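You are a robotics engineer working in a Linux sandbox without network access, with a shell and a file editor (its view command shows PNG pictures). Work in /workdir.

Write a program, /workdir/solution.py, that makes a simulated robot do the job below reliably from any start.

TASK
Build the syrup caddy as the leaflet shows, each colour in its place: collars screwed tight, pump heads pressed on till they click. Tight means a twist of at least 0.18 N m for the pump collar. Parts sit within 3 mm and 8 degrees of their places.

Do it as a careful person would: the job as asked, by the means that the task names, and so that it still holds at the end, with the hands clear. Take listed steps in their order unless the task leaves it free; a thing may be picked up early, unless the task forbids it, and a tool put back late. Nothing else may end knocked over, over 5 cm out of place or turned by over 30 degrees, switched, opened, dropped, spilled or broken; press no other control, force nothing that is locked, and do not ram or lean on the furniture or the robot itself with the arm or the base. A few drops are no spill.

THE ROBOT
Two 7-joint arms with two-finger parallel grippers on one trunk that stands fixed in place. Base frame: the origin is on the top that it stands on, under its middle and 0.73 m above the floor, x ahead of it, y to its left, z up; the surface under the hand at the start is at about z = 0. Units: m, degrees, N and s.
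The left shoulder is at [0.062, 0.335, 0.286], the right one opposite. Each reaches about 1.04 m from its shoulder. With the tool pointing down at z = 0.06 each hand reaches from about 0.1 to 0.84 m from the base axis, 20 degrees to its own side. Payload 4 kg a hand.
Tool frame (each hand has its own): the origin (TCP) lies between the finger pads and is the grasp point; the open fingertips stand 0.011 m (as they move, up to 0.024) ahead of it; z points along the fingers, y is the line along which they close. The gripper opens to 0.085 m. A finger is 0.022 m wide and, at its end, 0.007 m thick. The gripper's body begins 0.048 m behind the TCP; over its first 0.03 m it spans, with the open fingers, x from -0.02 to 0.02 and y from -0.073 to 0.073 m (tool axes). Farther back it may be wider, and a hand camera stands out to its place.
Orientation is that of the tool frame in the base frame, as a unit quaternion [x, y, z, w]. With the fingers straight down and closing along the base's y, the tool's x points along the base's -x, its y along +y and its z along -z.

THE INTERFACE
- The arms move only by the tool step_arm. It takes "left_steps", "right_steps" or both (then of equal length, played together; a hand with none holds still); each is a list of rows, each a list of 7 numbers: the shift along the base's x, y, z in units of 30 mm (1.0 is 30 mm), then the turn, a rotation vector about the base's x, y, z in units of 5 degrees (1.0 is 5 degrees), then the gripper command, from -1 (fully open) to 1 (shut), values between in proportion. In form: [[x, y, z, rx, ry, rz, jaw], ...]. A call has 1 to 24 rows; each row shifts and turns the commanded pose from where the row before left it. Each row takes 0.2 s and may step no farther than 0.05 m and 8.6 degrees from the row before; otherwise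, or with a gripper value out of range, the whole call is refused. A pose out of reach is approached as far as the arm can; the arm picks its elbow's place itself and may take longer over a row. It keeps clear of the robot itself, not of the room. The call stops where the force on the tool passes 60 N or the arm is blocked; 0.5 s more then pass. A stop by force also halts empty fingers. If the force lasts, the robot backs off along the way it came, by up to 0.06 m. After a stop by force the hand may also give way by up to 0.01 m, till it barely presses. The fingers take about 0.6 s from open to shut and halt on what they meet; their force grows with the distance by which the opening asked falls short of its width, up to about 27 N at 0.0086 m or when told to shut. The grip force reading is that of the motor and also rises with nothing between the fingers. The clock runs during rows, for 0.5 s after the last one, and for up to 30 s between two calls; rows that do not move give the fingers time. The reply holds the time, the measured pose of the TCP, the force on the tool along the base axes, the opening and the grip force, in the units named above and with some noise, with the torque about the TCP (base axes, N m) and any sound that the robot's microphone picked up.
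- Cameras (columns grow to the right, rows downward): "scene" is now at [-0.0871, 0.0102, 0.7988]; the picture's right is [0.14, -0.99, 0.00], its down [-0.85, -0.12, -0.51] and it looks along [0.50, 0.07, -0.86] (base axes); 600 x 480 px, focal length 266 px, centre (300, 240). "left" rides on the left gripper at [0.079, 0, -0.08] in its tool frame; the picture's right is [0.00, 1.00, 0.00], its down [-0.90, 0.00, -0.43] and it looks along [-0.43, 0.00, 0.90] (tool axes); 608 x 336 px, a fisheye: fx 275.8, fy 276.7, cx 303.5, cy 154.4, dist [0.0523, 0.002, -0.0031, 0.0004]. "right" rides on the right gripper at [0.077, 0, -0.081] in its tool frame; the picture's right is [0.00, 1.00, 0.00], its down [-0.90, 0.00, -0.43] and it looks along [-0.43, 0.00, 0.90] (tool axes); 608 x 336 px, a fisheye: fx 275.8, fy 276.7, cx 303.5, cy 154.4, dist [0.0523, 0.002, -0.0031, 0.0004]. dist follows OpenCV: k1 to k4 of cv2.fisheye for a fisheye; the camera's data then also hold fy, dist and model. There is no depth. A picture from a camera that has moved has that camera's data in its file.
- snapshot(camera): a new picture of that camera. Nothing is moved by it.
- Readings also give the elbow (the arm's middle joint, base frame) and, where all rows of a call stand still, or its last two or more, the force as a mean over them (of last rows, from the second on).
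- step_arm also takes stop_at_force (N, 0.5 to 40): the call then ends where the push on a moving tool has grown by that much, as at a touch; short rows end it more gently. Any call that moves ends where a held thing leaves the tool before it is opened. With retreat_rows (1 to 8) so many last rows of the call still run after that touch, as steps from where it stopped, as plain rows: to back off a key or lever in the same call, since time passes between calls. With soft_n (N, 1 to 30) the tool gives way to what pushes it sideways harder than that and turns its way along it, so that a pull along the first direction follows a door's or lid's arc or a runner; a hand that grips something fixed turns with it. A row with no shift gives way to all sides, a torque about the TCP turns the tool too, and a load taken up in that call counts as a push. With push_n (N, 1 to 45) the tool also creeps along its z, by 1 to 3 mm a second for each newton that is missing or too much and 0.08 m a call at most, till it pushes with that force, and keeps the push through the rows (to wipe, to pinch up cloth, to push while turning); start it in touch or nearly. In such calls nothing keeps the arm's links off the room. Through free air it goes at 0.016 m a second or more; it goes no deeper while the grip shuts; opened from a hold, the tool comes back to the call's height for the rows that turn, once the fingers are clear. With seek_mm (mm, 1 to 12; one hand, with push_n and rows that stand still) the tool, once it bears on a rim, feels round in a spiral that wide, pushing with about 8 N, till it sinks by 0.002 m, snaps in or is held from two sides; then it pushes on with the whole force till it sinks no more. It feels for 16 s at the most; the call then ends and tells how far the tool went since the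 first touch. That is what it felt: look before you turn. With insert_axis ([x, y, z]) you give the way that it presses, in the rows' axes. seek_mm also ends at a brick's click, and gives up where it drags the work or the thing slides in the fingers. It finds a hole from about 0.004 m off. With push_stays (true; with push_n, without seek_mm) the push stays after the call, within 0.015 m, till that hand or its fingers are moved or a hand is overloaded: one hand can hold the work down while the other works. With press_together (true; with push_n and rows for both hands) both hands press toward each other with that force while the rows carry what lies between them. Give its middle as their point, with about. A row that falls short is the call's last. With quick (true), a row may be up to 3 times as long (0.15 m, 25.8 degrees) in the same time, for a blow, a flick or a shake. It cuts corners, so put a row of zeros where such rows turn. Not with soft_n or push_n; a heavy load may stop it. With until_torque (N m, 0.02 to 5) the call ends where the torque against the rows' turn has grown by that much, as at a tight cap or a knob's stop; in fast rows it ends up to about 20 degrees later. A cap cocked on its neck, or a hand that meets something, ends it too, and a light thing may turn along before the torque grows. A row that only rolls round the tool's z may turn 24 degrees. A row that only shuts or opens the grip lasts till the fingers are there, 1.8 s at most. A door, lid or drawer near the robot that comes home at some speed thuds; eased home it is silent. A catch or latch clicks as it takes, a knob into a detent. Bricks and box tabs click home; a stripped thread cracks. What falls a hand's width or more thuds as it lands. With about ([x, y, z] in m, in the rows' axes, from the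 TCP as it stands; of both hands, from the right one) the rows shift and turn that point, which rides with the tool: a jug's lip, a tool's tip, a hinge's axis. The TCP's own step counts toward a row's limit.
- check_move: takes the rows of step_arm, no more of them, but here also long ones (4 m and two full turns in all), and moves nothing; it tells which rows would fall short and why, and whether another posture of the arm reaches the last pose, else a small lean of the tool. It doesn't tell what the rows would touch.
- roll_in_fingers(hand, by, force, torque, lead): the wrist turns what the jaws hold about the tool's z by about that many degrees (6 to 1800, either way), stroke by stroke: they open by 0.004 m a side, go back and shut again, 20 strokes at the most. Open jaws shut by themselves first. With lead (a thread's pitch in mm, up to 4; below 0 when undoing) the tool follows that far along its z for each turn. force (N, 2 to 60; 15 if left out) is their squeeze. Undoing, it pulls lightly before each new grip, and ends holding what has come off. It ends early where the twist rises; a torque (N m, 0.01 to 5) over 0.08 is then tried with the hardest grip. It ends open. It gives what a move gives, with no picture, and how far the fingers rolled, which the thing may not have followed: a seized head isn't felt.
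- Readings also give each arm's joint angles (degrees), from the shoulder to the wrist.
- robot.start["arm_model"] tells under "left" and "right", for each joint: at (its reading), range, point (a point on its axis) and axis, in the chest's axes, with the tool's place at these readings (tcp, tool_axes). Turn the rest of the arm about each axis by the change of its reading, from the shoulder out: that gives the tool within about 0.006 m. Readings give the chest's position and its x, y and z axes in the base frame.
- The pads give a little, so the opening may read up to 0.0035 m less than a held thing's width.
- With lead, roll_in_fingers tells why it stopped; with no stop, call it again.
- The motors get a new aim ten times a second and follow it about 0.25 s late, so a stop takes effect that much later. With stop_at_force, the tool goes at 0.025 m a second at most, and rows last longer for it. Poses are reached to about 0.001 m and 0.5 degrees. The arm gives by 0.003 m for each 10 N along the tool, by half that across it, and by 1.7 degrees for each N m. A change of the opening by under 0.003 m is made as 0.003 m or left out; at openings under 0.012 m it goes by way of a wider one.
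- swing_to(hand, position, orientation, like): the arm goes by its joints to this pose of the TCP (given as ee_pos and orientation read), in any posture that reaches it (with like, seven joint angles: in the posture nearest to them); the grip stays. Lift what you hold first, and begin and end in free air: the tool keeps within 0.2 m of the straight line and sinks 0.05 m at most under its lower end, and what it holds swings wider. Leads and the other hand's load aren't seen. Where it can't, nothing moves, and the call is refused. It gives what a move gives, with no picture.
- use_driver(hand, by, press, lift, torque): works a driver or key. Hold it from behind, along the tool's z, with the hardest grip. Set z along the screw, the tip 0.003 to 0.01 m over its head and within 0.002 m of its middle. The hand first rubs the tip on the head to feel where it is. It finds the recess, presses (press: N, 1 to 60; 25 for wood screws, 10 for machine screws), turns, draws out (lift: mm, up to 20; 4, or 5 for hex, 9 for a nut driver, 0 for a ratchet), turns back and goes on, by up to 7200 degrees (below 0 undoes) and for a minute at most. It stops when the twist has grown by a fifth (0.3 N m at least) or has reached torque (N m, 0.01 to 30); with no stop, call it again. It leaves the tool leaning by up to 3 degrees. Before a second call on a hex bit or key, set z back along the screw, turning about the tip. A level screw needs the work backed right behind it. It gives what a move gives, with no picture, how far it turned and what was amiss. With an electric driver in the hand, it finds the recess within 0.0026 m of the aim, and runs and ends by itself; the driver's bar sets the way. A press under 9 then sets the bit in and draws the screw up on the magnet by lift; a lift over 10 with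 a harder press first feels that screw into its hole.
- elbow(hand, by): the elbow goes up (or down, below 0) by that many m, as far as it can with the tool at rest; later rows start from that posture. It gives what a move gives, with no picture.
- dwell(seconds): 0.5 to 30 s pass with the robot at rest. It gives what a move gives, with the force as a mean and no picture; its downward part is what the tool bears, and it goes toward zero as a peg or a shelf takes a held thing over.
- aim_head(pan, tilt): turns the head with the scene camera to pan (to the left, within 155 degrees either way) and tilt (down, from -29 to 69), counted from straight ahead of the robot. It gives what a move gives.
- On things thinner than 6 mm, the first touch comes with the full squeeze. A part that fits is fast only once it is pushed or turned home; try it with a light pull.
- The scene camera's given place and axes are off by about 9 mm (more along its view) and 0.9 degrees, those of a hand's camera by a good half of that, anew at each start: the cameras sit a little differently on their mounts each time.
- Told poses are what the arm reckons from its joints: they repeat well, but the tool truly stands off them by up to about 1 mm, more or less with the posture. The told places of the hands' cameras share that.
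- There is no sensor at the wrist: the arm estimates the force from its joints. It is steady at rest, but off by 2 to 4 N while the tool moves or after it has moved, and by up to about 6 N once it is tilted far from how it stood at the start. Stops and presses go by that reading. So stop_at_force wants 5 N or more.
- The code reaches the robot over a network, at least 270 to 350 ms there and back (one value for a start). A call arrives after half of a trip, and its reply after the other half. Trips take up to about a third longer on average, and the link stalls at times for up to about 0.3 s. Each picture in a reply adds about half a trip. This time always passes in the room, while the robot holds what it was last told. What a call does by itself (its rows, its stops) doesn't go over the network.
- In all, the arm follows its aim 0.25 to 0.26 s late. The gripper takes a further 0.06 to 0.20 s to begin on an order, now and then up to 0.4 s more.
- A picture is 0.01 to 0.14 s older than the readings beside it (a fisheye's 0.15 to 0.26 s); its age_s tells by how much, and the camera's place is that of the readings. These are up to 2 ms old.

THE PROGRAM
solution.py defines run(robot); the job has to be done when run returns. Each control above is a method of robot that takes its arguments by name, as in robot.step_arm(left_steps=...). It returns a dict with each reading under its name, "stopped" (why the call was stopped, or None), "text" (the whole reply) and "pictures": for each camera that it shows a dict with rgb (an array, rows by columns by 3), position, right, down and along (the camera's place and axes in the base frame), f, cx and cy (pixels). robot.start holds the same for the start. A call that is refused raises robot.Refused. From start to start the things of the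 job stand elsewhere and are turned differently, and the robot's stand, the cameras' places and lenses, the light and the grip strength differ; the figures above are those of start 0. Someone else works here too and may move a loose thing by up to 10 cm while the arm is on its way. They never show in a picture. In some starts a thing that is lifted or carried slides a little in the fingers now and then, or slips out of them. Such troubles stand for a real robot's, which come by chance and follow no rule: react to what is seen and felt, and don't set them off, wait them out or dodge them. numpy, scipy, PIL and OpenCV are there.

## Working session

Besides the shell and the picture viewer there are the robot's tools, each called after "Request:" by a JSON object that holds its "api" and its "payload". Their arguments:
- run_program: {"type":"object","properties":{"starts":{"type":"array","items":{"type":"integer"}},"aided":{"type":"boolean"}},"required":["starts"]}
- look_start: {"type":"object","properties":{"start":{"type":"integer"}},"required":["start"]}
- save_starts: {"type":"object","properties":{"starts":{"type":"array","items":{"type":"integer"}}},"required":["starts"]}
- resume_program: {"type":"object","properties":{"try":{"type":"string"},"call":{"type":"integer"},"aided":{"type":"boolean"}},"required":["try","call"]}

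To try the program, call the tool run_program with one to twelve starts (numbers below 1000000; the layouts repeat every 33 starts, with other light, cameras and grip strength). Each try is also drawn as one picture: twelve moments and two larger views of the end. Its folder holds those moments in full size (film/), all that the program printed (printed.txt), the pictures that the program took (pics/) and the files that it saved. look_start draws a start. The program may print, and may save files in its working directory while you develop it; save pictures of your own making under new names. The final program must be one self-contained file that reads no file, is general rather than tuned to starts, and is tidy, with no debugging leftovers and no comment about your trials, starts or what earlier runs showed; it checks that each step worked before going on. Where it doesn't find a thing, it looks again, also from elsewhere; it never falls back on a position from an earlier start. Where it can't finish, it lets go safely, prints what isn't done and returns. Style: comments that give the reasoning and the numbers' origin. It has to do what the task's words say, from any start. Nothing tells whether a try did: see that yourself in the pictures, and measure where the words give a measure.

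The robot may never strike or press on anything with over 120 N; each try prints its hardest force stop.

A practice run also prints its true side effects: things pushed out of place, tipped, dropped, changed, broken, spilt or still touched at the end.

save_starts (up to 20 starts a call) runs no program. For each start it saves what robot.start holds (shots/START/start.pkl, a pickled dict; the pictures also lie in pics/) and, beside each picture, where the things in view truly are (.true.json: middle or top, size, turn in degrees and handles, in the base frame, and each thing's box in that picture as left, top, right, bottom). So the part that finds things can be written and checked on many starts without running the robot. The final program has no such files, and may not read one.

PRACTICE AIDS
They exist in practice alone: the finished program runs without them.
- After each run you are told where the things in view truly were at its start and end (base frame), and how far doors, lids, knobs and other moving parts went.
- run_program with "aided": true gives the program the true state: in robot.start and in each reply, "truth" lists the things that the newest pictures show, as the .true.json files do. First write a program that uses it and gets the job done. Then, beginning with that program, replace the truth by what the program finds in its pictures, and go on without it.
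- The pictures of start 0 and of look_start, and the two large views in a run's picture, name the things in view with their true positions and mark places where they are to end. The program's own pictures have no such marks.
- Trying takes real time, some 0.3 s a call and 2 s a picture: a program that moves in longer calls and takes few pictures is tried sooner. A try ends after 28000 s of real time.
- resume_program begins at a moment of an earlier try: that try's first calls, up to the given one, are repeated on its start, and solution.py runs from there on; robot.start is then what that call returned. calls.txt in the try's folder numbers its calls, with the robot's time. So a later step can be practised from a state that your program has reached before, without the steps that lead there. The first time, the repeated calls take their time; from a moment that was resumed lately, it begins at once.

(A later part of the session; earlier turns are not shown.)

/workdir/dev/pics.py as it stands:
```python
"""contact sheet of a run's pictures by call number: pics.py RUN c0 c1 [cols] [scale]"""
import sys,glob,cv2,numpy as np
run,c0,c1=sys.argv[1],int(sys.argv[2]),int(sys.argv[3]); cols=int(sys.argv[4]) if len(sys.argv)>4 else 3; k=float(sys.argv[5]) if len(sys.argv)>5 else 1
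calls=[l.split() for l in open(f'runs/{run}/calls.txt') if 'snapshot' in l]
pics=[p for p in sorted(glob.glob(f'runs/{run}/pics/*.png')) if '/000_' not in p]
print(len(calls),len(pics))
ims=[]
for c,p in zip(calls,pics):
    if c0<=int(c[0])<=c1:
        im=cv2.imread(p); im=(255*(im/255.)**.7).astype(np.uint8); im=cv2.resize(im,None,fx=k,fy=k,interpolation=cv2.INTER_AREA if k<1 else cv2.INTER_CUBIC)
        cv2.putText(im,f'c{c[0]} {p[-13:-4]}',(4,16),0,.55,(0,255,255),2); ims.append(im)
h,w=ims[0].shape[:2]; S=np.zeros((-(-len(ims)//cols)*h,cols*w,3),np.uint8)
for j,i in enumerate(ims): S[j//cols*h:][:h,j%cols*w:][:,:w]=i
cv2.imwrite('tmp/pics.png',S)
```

View /workdir/tmp/pics.png

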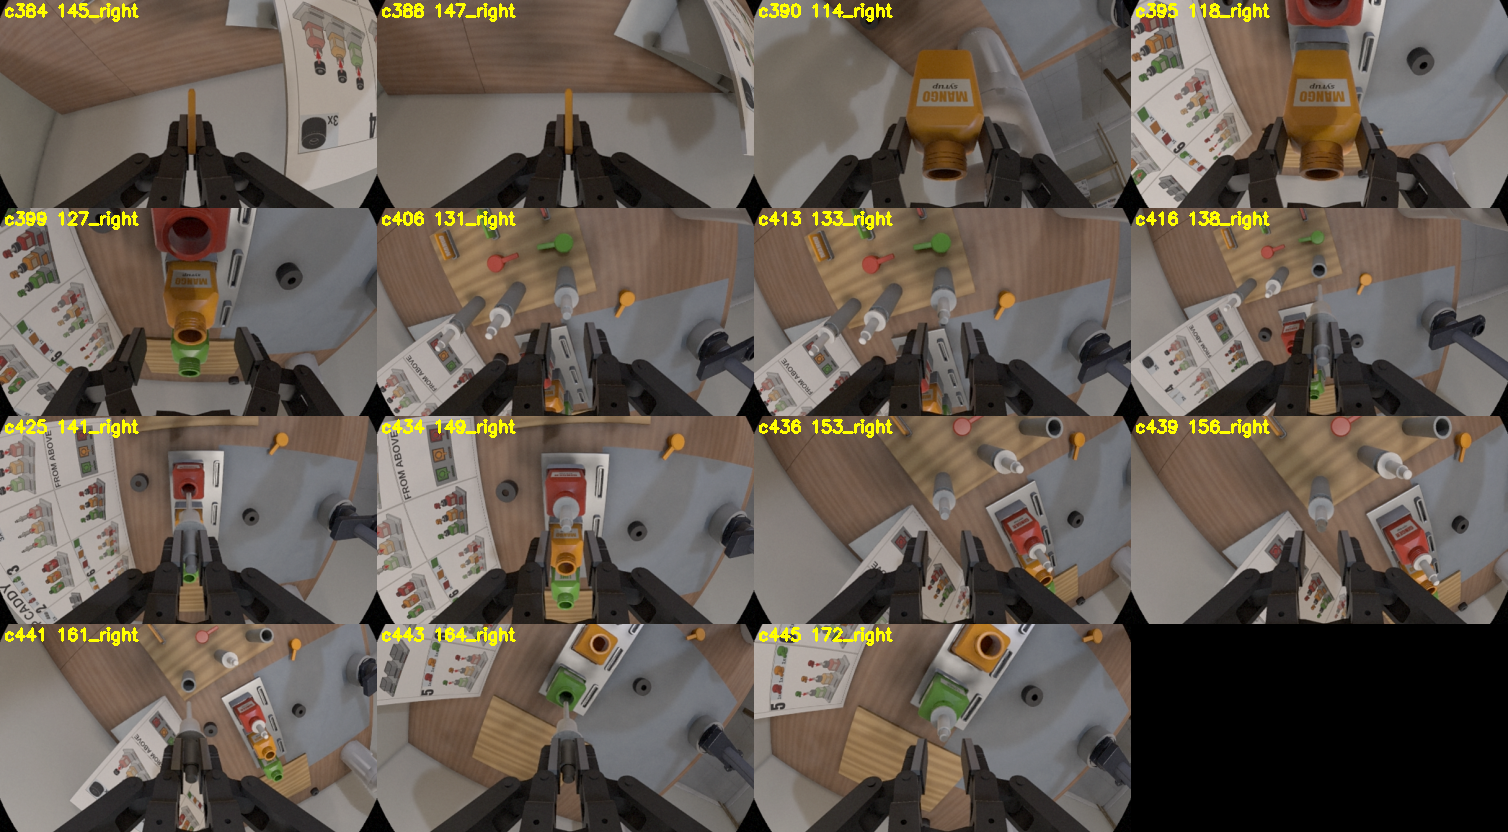

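```bash
cd /workdir && sed -n 1,350p src/p7_job.py
```

```text
# ----------------------------------------------------------------------------------------- the job

# The left hand's survey poses (x, y, z, yaw, pitch); the right hand takes their mirror images. They cover its
# half of the top from several sides, and most of them show the leaflet, whose print the calibration feeds on.
SURVEY = [(0.42, 0.06, 0.24, -10, 22), (0.40, 0.10, 0.27, 0, 0), (0.33, 0.03, 0.23, -15, -12),
          (0.42, 0.29, 0.30, 10, 0), (0.45, 0.00, 0.26, 55, 10), (0.33, 0.22, 0.29, 95, 0),
          (0.36, 0.30, 0.29, 170, 0), (0.30, 0.08, 0.27, -170, 0), (0.42, 0.20, 0.27, -65, 5)]

# How far each kind goes into or over its counterpart (mm), and how far above that it stops for a picture:
# high enough for the camera to see past it.
DEPTH = {'bottle': 32, 'pump': 96, 'collar': 46, 'head': 10, 'plate': 9}
HOVER = {'bottle': 15, 'pump': 15, 'collar': 35, 'head': 35, 'plate': 20}
# The push that it gets (N), and how far above its place it may stop (mm): its own weight then takes it home.
PUSH = {'bottle': 15, 'pump': 8, 'collar': 8, 'head': 20, 'plate': 8}
SHORT = {'bottle': 15, 'pump': 15, 'collar': 4, 'head': 7, 'plate': 3.5}
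UNSEEN = 7 * MM         # a slide along the fingers up to this long looks much like none
THREAD = 9 * MM         # three turns of 3 mm
LOOSE = {'collar': THREAD, 'head': 6 * MM}      # how much higher these sit till they are made fast
TIGHT = 0.28            # N m: the 0.18 that is asked for and a margin for the wrist's estimate

# Slack of a held part along the tool's axes. One picture tells depth and lean poorly, and the grasp tells them well.
AS_GRASPED = (1.5, 1, 0.7, 1, 1.5, 4)
SLID = (3, 0.7, 4, 1.5, 10, 8)      # the pads leave a part free in their own plane,
ROCKED = (3, 1.5, 4, 4, 8, 6)       # and a bottle can also rock on its round shoulder


def nearest_alike(kind, pose, former):
    """Of the poses that the part's symmetry makes alike, the one nearest to a former pose."""
    between = pose[:3, :3].T @ former[:3, :3]
    angle = np.degrees(np.arctan2(between[1, 0] - between[0, 1], between[0, 0] + between[1, 1]))
    step = 360 / SYMMETRY[kind] if SYMMETRY[kind] < 24 else 0.01
    return pose @ turn('z', step * round(angle / step))


class Job:
    def __init__(self, robot):
        self.world, readings = World(), dict(robot.start)
        self.arms = left, right = [Arm(name, robot, readings, self.world) for name in ('left', 'right')]
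        left.other, right.other = right, left
        self.planner = Planner(self.world, self.arms)
        self.parts = []
        # The robot's own fixed parts: the two shoulder columns and the scene camera's pole between them.
        self.world.things += [rod(arm.chain.shoulder * (1, 1, 0), arm.chain.shoulder, 100) for arm in self.arms]
        self.world.things.append(rod(np.zeros(3), np.array([-0.06, 0, 0.9]), 100))

    # ------------------------------------------------------------------------------------ finding

    def survey(self, arm, aside=0):
        """Takes a picture from each survey pose, turned `aside` by so many degrees."""
        arm.other.rest()
        arm.rise()
        views = []
        for x, y, z, yaw, pitch in SURVEY:
            with contextlib.suppress(Barred):
                arm.travel(arm.raised(tool_pose(x, y * arm.side, z, yaw * arm.side + aside, pitch)))
                views.append(self.look(arm))
        return views

    def study_leaflet(self):
        """Calibrates the cameras and reads the leaflet; if that fails, it tries again from other sides."""
        for aside in (0, 20, -20):
            try:
                self.world.read_leaflet(np.concatenate([calibrate(self.survey(arm, aside)) for arm in self.arms]))
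                return
            except Trouble as trouble:
                print(f'Looking again: {trouble}.')
        raise Trouble("the leaflet can't be read")

    def learn_room(self):
        world = self.world
        self.study_leaflet()
        world.map_room()
        world.caddy = Thing('caddy', 'metal')
        self.parts = [Thing(kind, {'pump': 'white', 'collar': 'black'}.get(kind, colour), seat=seat_of(kind, place))
                      for kind in SEATS for place, colour in enumerate(world.order)]
        # The big things come first, so that it is known what they hide.
        by_size = 'bottle', 'pump', 'head', 'plate', 'collar'
        for thing in [world.caddy] + sorted(self.parts, key=lambda part: by_size.index(part.kind)):
            thing.sure = self.recognise(thing) > 0.45
            if thing.pose is not None and in_holder(thing, thing.pose):
                world.things.append(Thing(HOLDERS[thing.kind], 'grey', upright(thing.pose)))

    def recognise(self, thing, anyhow=False, near=None):
        """Gives the thing the pose that best fits the pictures since it last moved; returns how well it fits."""
        world = self.world
        if thing in world.things:
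            world.things.remove(thing)
        views = world.views[thing.since:]
        found = [world.find_caddy(thing, views) if thing is world.caddy
                 else world.find_part(thing, views, anyhow, near)]
        if thing.pose is not None and thing is not world.caddy:
            # A part that has slipped may have dropped back into its holder, or into its place.
            feet = world.empty_holders(thing) + [moved(world.caddy.pose @ thing.seat, LOOSE.get(thing.kind, 0.0) * UP)]
            found += [world.fit_standing(thing, foot, views)
                      for foot in feet if norm((foot - thing.pose)[:2, 3]) < 0.06]
            found.append(world.doubted(thing, *world.refit(thing, views), views))
        pose, share = max(found, key=lambda one: one[1])
        if pose is not None:
            self.place(thing, pose)
            world.things.append(thing)
        return share

    def place(self, thing, pose):
        """Notes a new pose. What is built into the caddy goes with it."""
        if thing is self.world.caddy and thing.pose is not None:
            for part in self.parts:
                if part.built:
                    part.pose = pose @ inverse(thing.pose) @ part.pose
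        thing.pose = pose

    def lose(self, thing):
        thing.sure, thing.since = False, len(self.world.views)

    def look(self, arm):
        """Takes a picture, and notes loose parts that are no longer where it should show them."""
        view = arm.look()
        if arm.held is not None:
            view.cover(arm.held)
        for part in self.loose():
            if part.kind != 'pump' and view.number > part.found + 2:        # a pump is too thin to tell
                inside = [part.middle + out * (part.corners - part.middle) for out in (0.5, 0.85)]
                probes = carry(part.pose, np.concatenate(inside))
                pixels = view.project(probes)
                shown = (view.read(view.clear, pixels) > 0) & ~self.world.screens(part).hide(probes, view.eye)
                in_plain_view = norm(part.centre - view.eye) < 0.35 and shown.mean() > 0.7
                if in_plain_view and view.read(view.mask(part.colour), pixels[shown]).mean() < 15:
                    part.sure, part.since = False, view.number
        return view

    def holder_of(self, part):
        return next((arm for arm in self.arms if arm.held is part), None)

    def loose(self):
        """The parts that are known to wait somewhere on the top."""
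        return [part for part in self.parts if part.sure and not part.built and not self.holder_of(part)]

    def lookers(self, y):
        """The arms to look with, the nearer first. An arm with a load looks itself rather than wait high up."""
        return [arm for arm in self.arms if arm.held is not None] or sorted(self.arms, key=lambda arm: -arm.side * y)

    def look_at(self, spot):
        """Three pictures of a spot from as different sides as can be reached."""
        world = self.world
        for arm in self.lookers(spot[1]):
            tools = np.array([tool_pose(0, 0, 0, yaw, pitch)
                              for yaw in range(0, 360, 20) for pitch in (-20, 0, 15, 30)])
            # This ray, in the tool's frame, passes well above the fingertips in the picture.
            eye, ray = np.array([0.079, 0, -0.08]), tools[:, :3, :3] @ np.array([-0.25, 0, 0.97])
            tools = moved(tools, spot - 0.22 * ray - carry(tools, eye[None])[:, 0])
            tools = moved(tools, ray * ((arm.raised(tools) - tools)[:, 2, 3] / ray[:, 2])[:, None])
            joints, room = arm.chain.solve(tools)
            balls = np.concatenate([arm.chain.balls(joints)[1], carry_balls(tools, arm.load())], 1)
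            obstacles = [thing for thing in world.things if thing is not arm.held] + arm.other.parked
            screens = Screens([thing for thing in world.things if thing.distance(spot) > 0.02])
            eyes = carry(tools, eye[None])[:, 0]
            worth = np.array([-9.0 if screens.hide(spot[None], one)[0] else -2 * norm(one - spot) for one in eyes])
            worth[(room < 5) | (world.clearance(balls, obstacles) < 0.02)] = -9
            if np.sum(worth > -9) < 3:
                continue
            arm.other.rest()
            arm.rise()
            earlier = [spot - view.eye for view in world.views[-3:] if norm(spot - view.eye) < 0.35] or [-UP]
            first = len(world.views)
            for _ in range(6):
                novelty = np.min([angle_between(ray, one) for one in earlier], 0).clip(None, 50) / 40
                best = np.argmax(worth + novelty - 0.1 * np.abs(joints - arm.joints).max(1))
                if worth[best] == -9 or len(world.views) == first + 3:
                    break
                worth[best] = -9
                earlier.append(ray[best])
                with contextlib.suppress(Barred):
                    arm.travel(tools[best])
                    self.look(arm)
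            return

    def find(self, thing):
        """Looks for a thing where it is thought to be, then all over the top, and last wherever it seems to be."""
        share, last = 0.0, None if thing.pose is None else thing.centre
        surveyors = self.lookers(0 if thing.pose is None else thing.pose[1, 3])
        for count, surveyor in enumerate([None, None, *surveyors, None]):
            if surveyor:
                self.survey(surveyor)
                self.recognise(thing)
            if thing.pose is not None:
                spot = thing.centre * (1, 1, 0) + min(thing.centre[2], 0.04) * UP
                self.look_at(spot)
                share = self.recognise(thing, True, last if count < 2 else None)
                if share > (0.3 if thing.kind == 'plate' else 0.4) and norm((thing.centre - spot)[:2]) < 0.08:
                    break
        thing.sure = share > 0.3
        if not thing.sure:
            raise Trouble(f"the {thing} can't be found")
        thing.found = len(self.world.views)

    def find_missing(self):
        for thing in [self.world.caddy] + self.parts:
            if not thing.sure:
                self.find(thing)

    def confirm(self, part, view):
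        """Refines a part's pose with a close picture. False if it isn't there."""
        world = self.world
        screens = world.screens(part)
        if in_holder(part, part.pose):
            pose, _ = world.fit_standing(part, upright(part.pose), world.views[part.since:])
            pose, share = fit(part, pose, [view], screens, (3, 3, 0.3, 0.5, 0.5, 4), (5, 3, 2, 2))
        else:
            seen, share = fit(part, part.pose, [view], screens, (5, 5, 1, 3, 3, 10))
            if share < 0.2 or norm(carry(seen, part.middle) - part.centre) > 10 * MM:
                return False
            views = world.views[part.since:]
            pose, _ = max(world.fit_at(part, part.centre, views), world.refit(part, views), key=lambda one: one[1])
            # The other pictures settle how it rests; this one shares the hand's own error and settles where.
            pose, share = fit(part, pose, [view], screens, (3, 3, 0.3, 0.5, 0.5, 5), (3, 3, 2, 2))
        if share > 0.2:
            part.pose = nearest_alike(part.kind, pose, part.pose)
        return share > 0.2

    def measure_held(self, arm):
        """Takes a picture and finds from it how the part sits in the fingers, where it may have slid or swung."""
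        part, view, bare = arm.held, arm.look(), Screens([])
        pose, share = fit(part, part.pose, [view], bare, AS_GRASPED, (8, 5, 3, 2, 2), arm.tool)
        slack = ROCKED if part.kind == 'bottle' else SLID
        other, better = search(part, part.pose, view, bare, slack, arm.tool)
        if better < 0.5 or share < 0.35:
            pads = shift(z=0.01)
            starts = [moved(arm.tool @ pads @ turn('y', swung) @ inverse(pads) @ inverse(arm.grasp), -slid * UP)
                      for slid in (0, 0.007, 0.014, 0.021) for swung in (-30, -16, -8, 0, 8, 16, 30)]
            others = [search(part, start, view, bare, slack, arm.tool, 2) for start in starts]
            other, better = max([(other, better)] + others, key=lambda one: one[1])
        # Even on a part that hasn't moved the free fit gains up to 0.3, by drifting up to 5 mm along the line of sight.
        distance, angle = apart(nearest_alike(part.kind, other, pose), pose)
        gone = 0 < share < 0.15
        if better > max(share + 0.2, 0 if gone else 0.45) and (share < 0.3 or distance > UNSEEN or angle > 9):
            pose, share = other, better
        if part.kind == 'head' and share > 0.3 and arm.width > 15 * MM:     # a finger may have pushed the spout aside
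            pose = turned_to_spout(part.placed(pose), [view], bare)
            pose, share = fit(part, pose, [view], bare, (0.3, 0.3, 0.3, 0.3, 0.3, 4), (3, 2), arm.tool)
        if share > 0.15:
            part.pose, arm.grasp = pose, inverse(pose) @ arm.tool
        view.cover(part)
        return view

    def measure_seat(self, part, view):
        """The pose that the part is to take, from a close picture of what it goes into or onto."""
        world, caddy = self.world, self.world.caddy
        screens = world.screens(caddy, part)
        pose, share = fit(caddy, caddy.pose, [view], screens, (3, 3, 0.3, 0.1, 0.1, 1.5), (5, 3, 2, 1.5, 1.5))
        if share > 0.22 and norm((pose - caddy.pose)[:3, 3]) < 6 * MM:
            self.place(caddy, moved(pose, (caddy.pose - pose)[2, 3] * UP))      # it can only slide
        elif share and view.number > caddy.found + 3:   # if it has just been found, this picture shows too little of it
            self.lose(caddy)
            raise Trouble("the caddy isn't where it was")
        goal = caddy.pose @ part.seat
        # A bottle has a millimetre of play in its socket, and a pump as much in the neck: follow them upward.
        for kind in {'pump': ['bottle'], 'collar': ['bottle', 'pump'], 'head': ['collar', 'pump']}.get(part.kind, ()):
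            below = self.part_at(kind, part)
            shown = Thing('stem', 'white') if kind == 'pump' else below
            start = moved(caddy.pose @ below.seat, (goal - caddy.pose @ part.seat)[:3, 3])
            pose, share = fit(shown, start, [view], world.screens(below, part), (1, 1, 0.3, 0.5, 0.5, 1), (3, 3, 2, 2))
            if share > 0.25:
                goal[:2, 3] = carry(pose, shown.corners[-1, 2] * UP)[:2]
            elif kind == 'bottle' and part.kind == 'pump' and 0 < share < 0.2:
                below.built = False
                self.lose(below)
                raise Trouble(f"the {below} isn't in its socket")
        return goal

    def part_at(self, kind, neighbour):
        """The part of that kind that belongs to the same bottle."""
        return next(part for part in self.parts if part.kind == kind and part.seat[0, 3] == neighbour.seat[0, 3])

    # ----------------------------------------------------------------------------------- handling

    def fly_to(self, arm, tool):
        """Brings the hand to free air above a pose."""
        arm.other.rest()
        if norm((tool - arm.tool)[:2, 3]) > 0.01 or apart(tool, arm.tool)[1] > 10:
            arm.rise()
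            arm.travel(arm.raised(tool))

    def come_over(self, arm, tool):
        """Brings the hand down to a pose from above, feeling for anything that isn't expected there."""
        self.fly_to(arm, tool)
        try:
            arm.go(tool, within=3 * MM, step=0.006, stop_at_force=12)
        except Touched:
            for part in self.loose():
                if part.distance(arm.tool[:3, 3]) < 0.08:       # as far as the open fingers stand out
                    self.lose(part)
            raise

    def pick(self, part):
        for _ in range(6):
            self.find_missing()
            arm, grasp = self.planner.to_pick(part)
            planned = part.pose
            arm.make_ready(grasp.width + GAP)
            # Someone may have moved things meanwhile: look before going down among them, and again from near by.
            self.fly_to(arm, planned @ grasp.pose @ shift(z=-BACK))
            self.look(arm)
            if not all(other.sure for other in self.parts):
                continue
            self.planner.failed.append(planned @ grasp.pose)        # it stays on that list if the step doesn't work
            self.come_over(arm, planned @ grasp.pose @ shift(z=-BACK))
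            view = self.look(arm)
            if not self.confirm(part, view):
                part.sure, part.since = False, view.number
                continue
            self.planner.failed.pop()
            part.sure, tool = True, part.pose @ grasp.pose
            if apart(part.pose, planned)[1] > 12 or not all(other.sure for other in self.parts) \
                    or self.planner.rate(arm, part, tool[None], np.array([grasp.width]), measured=True)[0] == np.inf:
                continue
            for holder in self.world.things:
                if holder.kind == HOLDERS.get(part.kind) and norm((holder.pose - part.pose)[:3, 3]) < 0.01:
                    holder.pose = upright(part.pose)
            self.planner.failed.append(tool)
            self.lose(part)
            arm.go(tool @ shift(z=-BACK), within=1.5 * MM)
            self.take(arm, part, grasp, tool)
            self.planner.failed.pop()
            arm.rise(0.02)
            self.measure_held(arm)
            return arm
        raise Trouble(f"the {part} doesn't keep still for a grasp")

    def take(self, arm, part, grasp, tool):
        """Goes in along the fingers and shuts them. If that doesn't work, it comes out the same way."""
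        start = arm.tool
        try:
            arm.go(tool, within=MM, step=0.004, stop_at_force=9)
            if grasp.feel:
                arm.grip(grasp.width + 7 * MM)
                arm.line(tool @ shift(z=grasp.feel), step=0.001, stop_at_force=5)
            arm.grip(0)
            # The pads give by up to 3.5 mm. A bottle is 4 mm narrower below its shoulder, a slanting plate wider.
            least, most = {'bottle': (-8, 3), 'plate': (-4, 5)}.get(part.kind, (-4, 3))
            if not max(grasp.width + least * MM, MM) < arm.opening < grasp.width + most * MM:
                raise Trouble(f"the fingers didn't close on the {part} as they should")
        except Trouble:
            arm.grip(grasp.width + GAP)
            arm.go(start, within=10 * MM, step=0.015)
            raise
        # The pads have centred the part; along them it is still where it was seen.
        off = carry(inverse(tool), arm.tool[:3, 3]) * (1, 0, 1)
        arm.held, arm.grasp, arm.width, arm.mishaps, part.sure = part, grasp.pose @ shift(*off), arm.opening, 0, True
```

```bash
cd /workdir && sed -n 351,645p src/p7_job.py
```

```text
    def let_go(self, arm):
        part, arm.held = arm.held, None
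        self.lose(part)
        arm.grip(max(arm.width, 6 * MM) + GAP)
        arm.go(arm.tool @ shift(z=-BACK), within=5 * MM, step=0.015)
        part.sure = True

    def hover(self, arm, pose):
        """Brings the held part to a pose and returns a picture from there. If it has slid, that is put right first."""
        for _ in range(3):
            self.come_over(arm, pose @ arm.grasp)
            view = self.measure_held(arm)
            distance, angle = apart(arm.held.pose, pose)
            if distance < 6 * MM and angle < 6:
                break
        return view

    def lower(self, arm, pose, depth, force):
        """Lowers the held part over the last `depth` to a pose, or till it touches."""
        tool = pose @ arm.grasp
        arm.go(moved(tool, (depth + 6 * MM) * UP), within=MM, step=0.006, stop_at_force=12)
        # A push on a chamfer shifts the part toward the hole, so the next one may get further.
        for _ in range(3):
            before = arm.tool[2, 3]
            stopped = arm.line(moved(tool, -3 * MM * UP), step=0.0025, stop_at_force=force)['stopped']
            if not stopped or before - arm.tool[2, 3] < MM or (arm.tool - tool)[2, 3] < 4 * MM:
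                break

    def insert(self, arm, pose, building):
        """Puts the held part into or onto its counterpart and lets go. On a miss it feels round, then looks again."""
        part = arm.held
        depth, short = DEPTH[part.kind] * MM, SHORT[part.kind] * MM
        rest = THREAD * UP * (part.kind == 'collar')
        for spiral in (4, 6):
            view = self.hover(arm, moved(pose, rest + (depth + HOVER[part.kind] * MM) * UP))
            if building:
                pose = nearest_alike(part.kind, self.measure_seat(part, view), pose)
            aim = moved(pose, rest)
            self.lower(arm, aim, depth, 6 if part.kind == 'head' else PUSH[part.kind])
            felt = False
            if part.kind == 'head' or (part.pose - aim)[2, 3] > short:
                reply = arm.feel_in(PUSH[part.kind], spiral)
                part.fast, felt = 'snap' in str(reply.get('heard')), 'sank' in (reply['stopped'] or '')
            # Where the hand felt it go in, the part may be as much lower as it can slide in the fingers unseen.
            if part.fast or (part.pose - aim)[2, 3] < short + UNSEEN * felt or part.kind == 'head' and self.sticks(arm):
                self.let_go(arm)
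                part.pose = aim
                return
            arm.go(moved(aim @ arm.grasp, (depth + 8 * MM) * UP), within=10 * MM, step=0.006)
        arm.mishaps += 1
        if building:
            self.lose(self.world.caddy)
        raise Trouble(f"the {part} doesn't go in")

    def sticks(self, arm):
        """Whether a head that stopped high is on its stem all the same. If so, the bottle follows a short lift."""
        start, lift = arm.tool, (DEPTH['head'] + 2) * MM * UP
        arm.go(moved(start, lift), within=2 * MM, step=0.003)
        view = arm.look()
        view.cover(arm.held)
        below = [self.part_at(kind, arm.held) for kind in ('bottle', 'collar')]
        screens = self.world.screens(arm.held, self.part_at('pump', arm.held), *below)
        stayed, rose = (sum(fit(part, moved(part.pose, by), [view], screens, (1, 1, 1, 1, 1, 1), (3, 3, 2, 2))[1]
                            for part in below) for by in (0 * lift, lift))
        if rose > stayed:
            arm.line(start, step=0.002, stop_at_force=8)
        return rose > stayed

    def press_head(self, arm, head):
        """Presses a head that sits loose on its stem with the shut fingertips, which can't slide as a grip does."""
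        tools = spins(head.pose, 24) @ tool_pose(0, 0, 0.023 + 0.024)  # the head's height and the fingertips' reach
        tool = tools[self.planner.rate(arm, head, moved(tools, 0.01 * UP), np.zeros(len(tools))).argmin()]
        arm.make_ready(0)
        self.come_over(arm, moved(tool, 0.02 * UP))
        reply = arm.line(moved(tool, -0.014 * UP), step=0.002, stop_at_force=34)
        head.fast = 'snap' in str(reply.get('heard'))
        # The snap may have gone unheard; but a head that bears this push at its place is on.
        head.fast |= bool(reply['stopped']) and (arm.tool - tool)[2, 3] < 2.5 * MM
        arm.go(moved(tool, BACK * UP), within=5 * MM, step=0.015)
        if not head.fast:
            raise Trouble(f"the {head} doesn't snap on")

    def tighten(self, arm, collar):
        """Rolls the collar down its thread till the wrist feels the twist."""
        tools = spins(collar.pose, 24) @ grasps_of('collar')[0].pose
        joints, room = arm.chain.solve(tools)
        tool = tools[np.argmin(np.abs(joints[:, 6]) + 9 * (room < 5))]      # each stroke turns the wrist by 120 degrees
        arm.make_ready(36 * MM + GAP)
        self.come_over(arm, tool @ shift(z=-BACK))
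        view = self.look(arm)
        pose, share = fit(collar, collar.pose, [view], self.world.screens(collar), (2, 2, 1, 1, 1, 1), (5, 3, 2, 2))
        if share < 0.2:
            collar.sure = False
            raise Trouble("the collar isn't on its neck")
        tool[:2, 3] = pose[:2, 3]
        arm.go(tool @ shift(z=-BACK), within=MM)
        arm.go(tool, within=MM, step=0.004, stop_at_force=9)
        rolled = 0.0
        while rolled < 2200 and not collar.fast:
            reply = arm.call('roll_in_fingers', hand=arm.name, by=1200, force=20, torque=TIGHT, lead=3)
            rolled, collar.fast = rolled + max(reply['fingers rolled'], 100), 'torque' in (reply['stopped'] or '')
        self.lose(collar)
        arm.go(arm.tool @ shift(z=-BACK), within=5 * MM, step=0.015)
        if not collar.fast:
            raise Trouble("the collar doesn't get tight")
        collar.pose, collar.sure = self.world.caddy.pose @ collar.seat, True

    def set_down(self, arm, pose):
        part = arm.held
        if in_holder(part, pose):
            self.insert(arm, pose, False)
        else:
            self.hover(arm, moved(pose, 0.03 * UP))
            self.lower(arm, pose, 4 * MM, 6)
            if (part.pose - pose)[2, 3] > 8 * MM:
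                raise Trouble(f'something is in the way of the {part}')
            self.let_go(arm)
            part.pose = pose
        self.look(arm)

    def get_rid(self, arm):
        """Frees the hand: on a stage if that can be done, else by laying the part down however it is held."""
        part = arm.held
        try:
            arm.rise()
            self.measure_held(arm)
            self.set_down(arm, self.planner.to_go_on(arm, afresh=True)[1])
        except Trouble:
            if arm.held is not None:
                tool = self.planner.to_be_rid(arm)
                self.come_over(arm, moved(tool, 0.04 * UP))
                arm.line(moved(tool, -0.01 * UP), step=0.0025, stop_at_force=7)
                self.let_go(arm)
                part.sure = False

    def hand_over(self, giver, grasp):
        part, taker = giver.held, giver.other
        pose = self.planner.meeting(giver, grasp)
        taker.rest()
        giver.rise()
        giver.travel(pose @ giver.grasp)
        self.measure_held(giver)
        tool = part.pose @ grasp.pose
        taker.make_ready(grasp.width + GAP)
        taker.travel(tool @ shift(z=-1.5 * BACK))
        self.take(taker, part, grasp, tool)
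        self.let_go(giver)
        giver.go(giver.tool @ shift(z=-0.5 * BACK), within=10 * MM)
        giver.rest()
        self.measure_held(taker)

    def is_at_place(self, part, high=0.0):
        """Whether the part is in or on its counterpart, or up to `high` above that.

        There it is held to a millimetre or so; the 5 mm and 10 degrees only allow for the pictures' error.
        """
        goal = self.world.caddy.pose @ part.seat
        goal = moved(goal, np.clip((part.pose - goal)[2, 3], 0, high) * UP)
        distance, angle = apart(nearest_alike('collar' if part.kind == 'head' else part.kind, part.pose, goal), goal)
        return distance < 5 * MM and angle < 10 and not self.holder_of(part)

    def bring(self, part):
        """Takes the part and gets it to its place, if need be by way of a stage or of the other hand."""
        if not self.holder_of(part):
            # One that stands in a tube or stand has no better place to wait.
            others = [other for other in self.loose() if other is not part and not in_holder(other, other.pose)]
            other = self.planner.in_the_way(part, others)
            if other is not None:
                self.get_rid(self.pick(other))
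        for _ in range(5):
            arm = self.holder_of(part) or self.pick(part)
            self.find_missing()
            way, target = self.planner.to_go_on(arm)
            if way == 'build':
                self.insert(arm, target, True)
                return arm
            (self.hand_over if way == 'pass' else self.set_down)(arm, target)
        raise Trouble(f"the {part} doesn't get to its place")

    def check(self, part, view):
        """Measures a part that has been let go at its place."""
        before = self.world.caddy.pose
        self.measure_seat(part, view)
        if not part.built:      # it may have dragged the caddy along
            part.pose = self.world.caddy.pose @ inverse(before) @ part.pose
        if part.kind == 'head':
            part.pose = turned_to_spout(part, self.world.views[part.since:], self.world.screens(part))
        shown = Thing('pump', 'white', shape=part.shape[3:]) if part.kind == 'pump' else part
        pose, share = fit(shown, part.pose, [view], self.world.screens(part), (2, 2, 1, 2, 2, 6), (5, 3, 2, 2))
        seen = share > (0.25 if part.kind in LOOSE else 0.4)        # the fingers hide much of a collar or head
        if seen:
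            part.pose = pose
        if not seen or not self.is_at_place(part, 0.0 if part.fast else LOOSE.get(part.kind, 0.0)):
            part.sure = False
            raise Trouble(f"the {part} doesn't seem to sit right")

    def aim_spout(self, arm, head):
        """Turns a head on its stem till the spout points over the slot."""
        goal = self.world.caddy.pose @ head.seat
        goal[:3, 3] = head.pose[:3, 3]
        grasps = [grasp for grasp in grasps_of('head') if grasp.style[:2] == (0, 0)]
        tools, widths = np.array([grasp.pose for grasp in grasps]), np.array([grasp.width for grasp in grasps])
        costs = sum(self.planner.rate(arm, head, pose @ tools, widths) for pose in (head.pose, goal))
        grasp = grasps[np.argmin(costs + [grasp.cost for grasp in grasps])]
        arm.make_ready(grasp.width + GAP)
        self.come_over(arm, head.pose @ grasp.pose @ shift(z=-BACK))
        self.take(arm, head, grasp, head.pose @ grasp.pose)
        try:
            arm.go(goal @ grasp.pose)
        finally:
            self.let_go(arm)

    def build_in(self, part):
        """Goes on from wherever the part is now."""
        self.find_missing()
        arm = self.lookers(self.world.caddy.pose[1, 3])[0]
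        if not self.is_at_place(part, LOOSE.get(part.kind, 0.0)):
            arm = self.bring(part)
            self.check(part, self.look(arm))
        part.fast &= self.is_at_place(part)
        if part.kind in LOOSE and not part.fast:
            (self.tighten if part.kind == 'collar' else self.press_head)(arm, part)
            self.check(part, self.look(arm))
        if part.kind == 'head' and apart(part.pose, self.world.caddy.pose @ part.seat)[1] > 5:
            self.aim_spout(arm, part)
            self.check(part, self.look(arm))
            return
        part.built = True

    def review(self):
        """Looks at the finished caddy from three sides; a part that doesn't show at its place counts as not built."""
        world, first = self.world, len(self.world.views)
        self.look_at(world.caddy.pose[:3, 3] + 0.07 * UP)
        views = world.views[first:]
        for part in self.parts if views else ():
            if part.kind != 'pump':     # little shows of a pump, but its head sits on it
                share = max(fit(part, part.pose, [view], world.screens(part), (3, 3, 1, 1, 1, 3), (5, 3, 2, 2))[1]
                            for view in views)
                if share < 0.15:
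                    part.built, part.sure, part.since = False, False, first
                elif part.kind == 'head':
                    part.pose = turned_to_spout(part, views, world.screens(part))
                    part.built = apart(part.pose, world.caddy.pose @ part.seat)[1] < 7

    def build(self):
        """The leaflet's steps in their order. Within a step the order is free, so a part that is hemmed in can wait."""
        self.learn_room()
        # The middle comes last: while its slot is empty, a plate can pass through it from one arm to the other.
        queue = [self.parts[first + place] for first in range(0, len(self.parts), 3) for place in (2, 0, 1)]
        tries, reviewed = dict.fromkeys(queue, 0), False
        while not (reviewed and all(part.built for part in queue)):
            waiting = [part for part in queue if not part.built]
            part = waiting[0] if waiting else None
            if part is not None:
                tries[part] += 1
            try:
                for arm in self.arms:
                    if arm.held is not None and (arm.held is not part or arm.mishaps > 1):
                        self.get_rid(arm)
                if part is None:
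                    reviewed = True
                    self.review()
                else:
                    self.build_in(part)
            except Trouble as trouble:
                print(f'Trying again: {trouble}.')
                for arm in self.arms:
                    arm.mishaps += 1
                if isinstance(trouble, NoWay) and part is not None and not self.holder_of(part):
                    queue.sort(key=lambda other: (list(SEATS).index(other.kind), other is part))
                    part.sure, self.planner.bold = False, tries[part] > 1
            if part is not None and not part.built and tries[part] > 9:
                raise Trouble(f"the {part} couldn't be built in")
            self.planner.bold &= part is not None and not part.built

    def clear_hands(self):
        for arm in sorted(self.arms, key=lambda arm: arm.held is None):
            try:
                if arm.held is not None:
                    self.get_rid(arm)
                arm.rest()
            except Trouble as trouble:
                print(f'While clearing the hands: {trouble}.')


def run(robot):
    job = Job(robot)
    try:
        job.build()
        print('The caddy is built.')
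    except Trouble as trouble:
        missing = [f"{part.kind} ({job.part_at('bottle', part).colour})" for part in job.parts if not part.built]
        print(f'Stopped: {trouble}. Not done:', ', '.join(missing) or 'the whole job')
    finally:
        job.clear_hands()
```

```bash
cd /workdir && cat src/p5_arm.py
```

```text
# ---------------------------------------------------------------------------------------- the arms

MIDDLE = np.array([0.36, 0, 0.36])      # in the air between the arms, where both are at ease


class Chain:
    """An arm's kinematics, in radians. Its joints turn about z and y by turns when it points straight up."""

    def __init__(self, model, chest):
        self.at = np.radians(model['at'])
        self.limits = np.radians(model['range']).T
        self.points, self.axes = carry(chest, np.array(model['point'])), unit(np.array(model['axis']) @ chest[:3, :3].T)
        tool = shift(*model['tcp'])
        tool[:3, :3] = Rotation.from_matrix(np.transpose(model['tool_axes'])).as_matrix()
        self.tool = chest @ tool
        (self.raised,), (points,), (axes,) = self.forward(np.zeros((1, 7)))
        self.shoulder, self.signs = points[1], np.rint(axes.sum(1))
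        self.lengths = np.diff(np.r_[points[1::2, 2], self.raised[2, 3]])      # upper arm, forearm, wrist to TCP

    def forward(self, joints):
        """For rows of joint angles: the tool's poses, and a point on each joint's axis with that axis."""
        pose, points, axes = np.tile(np.eye(4), (len(joints), 1, 1)), [], []
        for point, axis, angles in zip(self.points, self.axes, (joints - self.at).T):
            points.append(pose[:, :3, :3] @ point + pose[:, :3, 3])
            axes.append(pose[:, :3, :3] @ axis)
            pose[:, :3, :3] = pose[:, :3, :3] @ Rotation.from_rotvec(angles[:, None] * axis).as_matrix()
            pose[:, :3, 3] = points[-1] - pose[:, :3, :3] @ point
        return pose @ self.tool, np.stack(points, 1), np.stack(axes, 1)

    def solve(self, tools):
        """Joint angles for tool poses, with the elbow on top, and by how many degrees they stay within their range."""
        upper, fore, hand = self.lengths
        x, y, z = (tools[:, :3, 3] - hand * tools[:, :3, 2] - self.shoulder).T
        bend = np.arccos(np.clip((x * x + y * y + z * z - upper ** 2 - fore ** 2) / (2 * upper * fore), -1, 1))
        pan = np.arctan2(y, x)
        lift = np.arctan2(np.hypot(x, y), z) - np.arctan2(fore * np.sin(bend), upper + fore * np.cos(bend))
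        forearm = Rotation.from_euler('ZY', np.c_[pan, lift + bend]).as_matrix()
        wrist = np.swapaxes(forearm, 1, 2) @ tools[:, :3, :3] @ self.raised[:3, :3].T
        way = np.where(wrist[:, 0, 2] < -0.4 * np.abs(wrist[:, 1, 2]), -1, 1)   # keeps the forearm's roll small
        joints = self.signs * np.c_[pan, lift, 0 * pan, bend, np.arctan2(way * wrist[:, 1, 2], way * wrist[:, 0, 2]),
                                    way * np.arccos(wrist[:, 2, 2].clip(-1, 1)),
                                    np.arctan2(way * wrist[:, 2, 1], -way * wrist[:, 2, 0])]
        for _ in range(4):      # the links' small sideways offsets are left to Newton's method
            reached, points, axes = self.forward(joints)
            error = np.c_[tools[:, :3, 3] - reached[:, :3, 3],
                          cross(reached[:, :3, :3].swapaxes(1, 2), tools[:, :3, :3].swapaxes(1, 2)).sum(1) / 2]
            rates = np.concatenate([cross(axes, reached[:, None, :3, 3] - points), axes], 2)
            rates[:, 2] = 0
            damped = rates.swapaxes(1, 2) @ rates + 1e-5 * np.eye(6)
            joints = joints + (rates @ np.linalg.solve(damped, error[..., None]))[..., 0]
        # The robot shifts its elbow when a joint nears an end; a straight wrist or elbow makes it swing too.
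        room = np.c_[joints - self.limits[0], self.limits[1] - joints, np.abs(joints[:, [3, 5]]) - 0.15].min(1)
        return joints, np.where(norm(error) < MM, np.degrees(room), -90)

    def balls(self, joints):
        """The tool's poses, and balls that fill the arm from the middle of the upper arm to the hand."""
        tools, points, _ = self.forward(joints)
        knots = [points[:, 2], points[:, 3], points[:, 5], tools[:, :3, 3] - 0.18 * tools[:, :3, 2]]
        links = [np.linspace(a, b, count, axis=1) for a, b, count in zip(knots, knots[1:], (4, 8, 4))]
        centres = np.concatenate(links, 1)
        return tools, np.concatenate([centres, np.full((*centres.shape[:2], 1), 0.05)], 2)


def carry_balls(poses, balls):
    radii = np.broadcast_to(balls[..., 3:], (len(poses), balls.shape[-2], 1))
    return np.concatenate([carry(poses, balls[..., :3]), radii], 2)


def rod(start, end, width):
    """An obstacle in the shape of a round bar; the width is in mm."""
    return Thing('robot', pose=shift(*start) @ inverse(resting(end - start)),
                 shape=[Prism(-width / 2, norm(end - start) / MM + width / 2, width)])


class Arm:
    """One arm with its hand and camera, and the calls that move it."""

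    def __init__(self, name, robot, readings, world):
        self.name, self.robot, self.readings, self.world = name, robot, readings, world
        chest = shift(*readings['chest position'])
        chest[:3, :3] = np.transpose(readings['chest axes'])
        self.chain = Chain(readings['arm_model'][name], chest)
        self.side = np.sign(self.chain.shoulder[1])
        self.park = tool_pose(0.35, 0.31 * self.side, 0.66, 180, -35)  # so high that the other arm can work under it
        self.parked = self.outline(self.chain.solve(self.park[None])[0][0])
        self.camera = Camera()
        self.other = None
        self.random = np.random.default_rng(0)
        self.jaw = -1.0
        self.held = self.grasp = self.width = None      # the part in the hand, the tool's pose in its frame, its width
        self.mishaps = 0                                # how often something went wrong with this grasp

    @property
    def tool(self):
        pose = shift(*self.readings[f'{self.name}_ee_pos'])
        pose[:3, :3] = Rotation.from_quat(self.readings[f'{self.name}_orientation']).as_matrix()
        return pose

    @property
    def joints(self):
        return np.radians(self.readings[f'{self.name}_joint angles'])

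    @property
    def opening(self):
        return self.readings[f'{self.name}_grip_width']

    def outline(self, joints):
        """The arm and hand in a posture, as obstacles for the other arm."""
        (tool,), (points,), _ = self.chain.forward(joints[None])
        hand = Thing('robot', pose=tool, shape=[Prism(-90, 24, 44, 150), Prism(-180, -75, 160, 100, x=20)])
        knots = [points[1], points[3], points[5], tool[:3, 3] - 0.18 * tool[:3, 2]]
        return [rod(a, b, 105) for a, b in zip(knots, knots[1:])] + [hand]

    def load(self):
        """Balls in the tool's frame that stand for the hand and for what it holds."""
        balls = hand_balls(self.opening)
        if self.held is None:
            return balls
        corners = carry(inverse(self.grasp), self.held.corners[::3])
        return np.r_[balls, np.c_[corners, np.full(len(corners), 2 * MM)]]

    def call(self, control, **arguments):
        """Runs a control and keeps its readings. Raises if the part in the hand got lost meanwhile."""
        try:
            reply = getattr(self.robot, control)(**arguments)
        except self.robot.Refused as refusal:
            raise Barred(f'{control} was refused: {refusal}') from None
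        self.readings.update(reply)
        if self.held is not None:
            part = self.held
            part.pose = self.tool @ inverse(self.grasp)
            if self.opening < 0.15 * self.width or 'left the' in (reply['stopped'] or ''):
                self.held, part.sure, part.since = None, False, len(self.world.views)
                part.pose = moved(part.pose, -carry(part.pose, part.corners)[:, 2].min() * UP)      # it has fallen
                raise Trouble(f'the {part} slipped out of the fingers')
            if self.opening < self.width - 5 * MM:
                self.width = self.opening
                raise Trouble(f'the {part} slid to a narrower place in the fingers')
        return reply

    def rows(self, target, step):
        start = self.tool
        move = target[:3, 3] - start[:3, 3]
        spin = Rotation.from_matrix(target[:3, :3] @ start[:3, :3].T).as_rotvec(degrees=True)
        count = int(max(norm(move) / step, norm(spin) / 6)) + 1
        return [np.r_[move / count / 0.03, spin / count / 5, self.jaw].tolist()] * count

    def line(self, target, step=0.04, **options):
        """Moves the tool in a straight line, `step` a row. Returns the last reply."""
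        rows = self.rows(target, step)
        for first in range(0, len(rows), 24):
            reply = self.call('step_arm', **{f'{self.name}_steps': rows[first:first + 24]}, **options)
            if reply['stopped']:
                break
        return reply

    def go(self, target, within=0.5 * MM, **options):
        """A straight move that has to arrive. Rows count from the last aim, so a second try takes out what is left."""
        for _ in range(3):
            off = target - self.tool
            if norm(off[:3, 3]) < within and np.abs(off).max() < max(0.006, 5 * within):    # 0.006 is 0.35 degrees
                return
            stopped = self.line(target, **options)['stopped']
            if stopped:
                raise Touched(f'the {self.name} hand was stopped: {stopped}')
        if norm(target[:3, 3] - self.tool[:3, 3]) > within + 2 * MM:
            raise Barred(f"the {self.name} hand doesn't get to its place")

    def grip(self, opening):
        self.jaw = float(np.clip(1 - 2 * opening / 0.085, -1, 1))
        self.call('step_arm', **{f'{self.name}_steps': [[0, 0, 0, 0, 0, 0, self.jaw]]})

    def make_ready(self, opening):
        """Sets the fingers for the next grasp. Before they narrow, they are lifted from whatever they let go."""
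        if opening < self.opening - 2 * MM:
            self.rise()
        self.grip(opening)

    def feel_in(self, force, spiral):
        """Feels in a spiral so many mm wide for the hole that the held part has missed, and pushes it in."""
        return self.call('step_arm', **{f'{self.name}_steps': [[0, 0, 0, 0, 0, 0, self.jaw]] * 2},
                         push_n=force, seek_mm=spiral, insert_axis=[0, 0, -1])

    def swing(self, joints):
        (tool,), _, _ = self.chain.forward(joints[None])
        stopped = self.call('swing_to', hand=self.name, position=tool[:3, 3].tolist(), like=np.degrees(joints).tolist(),
                            orientation=Rotation.from_matrix(tool[:3, :3]).as_quat().tolist())['stopped']
        if stopped:
            raise Trouble(f'the {self.name} arm was stopped: {stopped}')

    def sweep(self, start, end, obstacles):
        """How far the arm and its load keep from everything along a swing; nothing where the tool would sag."""
        joints = np.linspace(start, end, int(np.degrees(np.abs(end - start).max()) / 3) + 3)
        tools, links = self.chain.balls(joints)
        sag = min(tools[0, 2, 3], tools[-1, 2, 3]) - tools[:, 2, 3].min()
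        gaps = self.world.clearance(np.concatenate([links, carry_balls(tools, self.load())], 1), obstacles)
        return gaps if sag < 0.04 else gaps - 1

    def travel(self, target):
        """Swings the tool to a pose in free air, by way of another posture if the direct way is barred.

        The way keeps 20 mm from everything, 10 mm if there is no other, or at least nearly as far as its two ends are.
        """
        (end,), (room,) = self.chain.solve(target[None])
        if room < 0 or self.world.clearance(self.chain.balls(end[None])[1], [])[0] < 0:
            raise Barred(f"the {self.name} arm can't reach there")
        if np.degrees(np.abs(end - self.joints).max()) < 1:
            return
        obstacles = [thing for thing in self.world.things if thing is not self.held]
        obstacles += self.other.outline(self.other.joints)
        refusals = 0
        for margin, spread in itertools.product((0.02, 0.01), np.r_[0, np.linspace(0.1, 0.8, 200)]):
            legs = [end]
            if spread:
                via = (self.joints + end) / 2 + spread * self.random.normal(size=7) * (1, 0.7, 0, 0.7, 0.3, 0.5, 1)
                legs.insert(0, via.clip(self.chain.limits[0] + 0.1, self.chain.limits[1] - 0.1))
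                (tool,), _, _ = self.chain.forward(legs[0][None])
                if (self.raised(tool) - tool)[2, 3] > 5 * MM:       # down there, a lost part may be in the way
                    continue
            gaps = np.concatenate([self.sweep(a, b, obstacles) for a, b in zip([self.joints] + legs, legs)])
            if gaps.min() > max(-0.5, min(margin, gaps[0] - 2 * MM, gaps[-1] - 2 * MM)):
                try:
                    for joints in legs:
                        self.swing(joints)
                    return
                except Barred:
                    refusals += 1
                    if refusals > 4:
                        raise
        raise Barred(f'no free way for the {self.name} arm')

    def raised(self, tools, balls=None):
        """The tool's poses lifted till the hand and its load pass over all that stands on the top."""
        balls = carry_balls(tools.reshape(-1, 4, 4), self.load() if balls is None else balls)
        lift = (self.world.skyline(self.held) - (balls[..., 2] - balls[..., 3]).min(1)).clip(0)
        return moved(tools, np.outer(lift, UP).reshape(tools.shape[:-2] + (3,)))

    def rise(self, step=0.04):
        """Lifts the hand over everything. Where the robot's own body bars the way, it also moves toward the middle."""
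        try:
            self.go(self.raised(self.tool), within=10 * MM, step=step)
        except Barred:
            aside = 0.05 * unit((MIDDLE - self.tool[:3, 3]) * (1, 1, 0))
            self.go(moved(self.raised(self.tool), aside), within=10 * MM, step=0.006, stop_at_force=12)

    def rest(self):
        if np.abs(self.tool - self.park).max() > 0.03:
            self.rise()
            self.travel(self.park)

    def look(self):
        """Takes a picture. A fisheye's picture is up to 0.26 s old, less than the pause that ends each move."""
        picture = self.robot.snapshot(camera=self.name)['pictures'][self.name]
        view = View(len(self.world.views), picture, self.camera, self.tool, self.opening)
        self.world.views.append(view)
        return view
```

```bash
cd /workdir && sed -i "s#pics=\[p for p in sorted(glob.glob(f'runs/{run}/pics/\*.png')) if#pics=[p for p in sorted(glob.glob(f'runs/{run}/pics/*.png'),key=lambda p:int(p.split('/')[-1].split('_')[0])) if#" dev/pics.py && grep -n "pics=" dev/pics.py && python3 dev/pics.py 028_start188 384 445 4 0.62; ls runs/028_start188/pics | grep png | sort -n | sed -n '148,166p' | tr '\n' ' '
```

```text
5:pics=[p for p in sorted(glob.glob(f'runs/{run}/pics/*.png'),key=lambda p:int(p.split('/')[-1].split('_')[0])) if '/000_' not in p]
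405 405
574_right.png 576_right.png 578_right.png 580_right.png 583_right.png 585_right.png 587_right.png 589_right.png 591_right.png 593_right.png 595_right.png 597_right.png 599_right.png 601_right.png 603_right.png 606_left.png 608_left.png 610_left.png 612_left.png 
```

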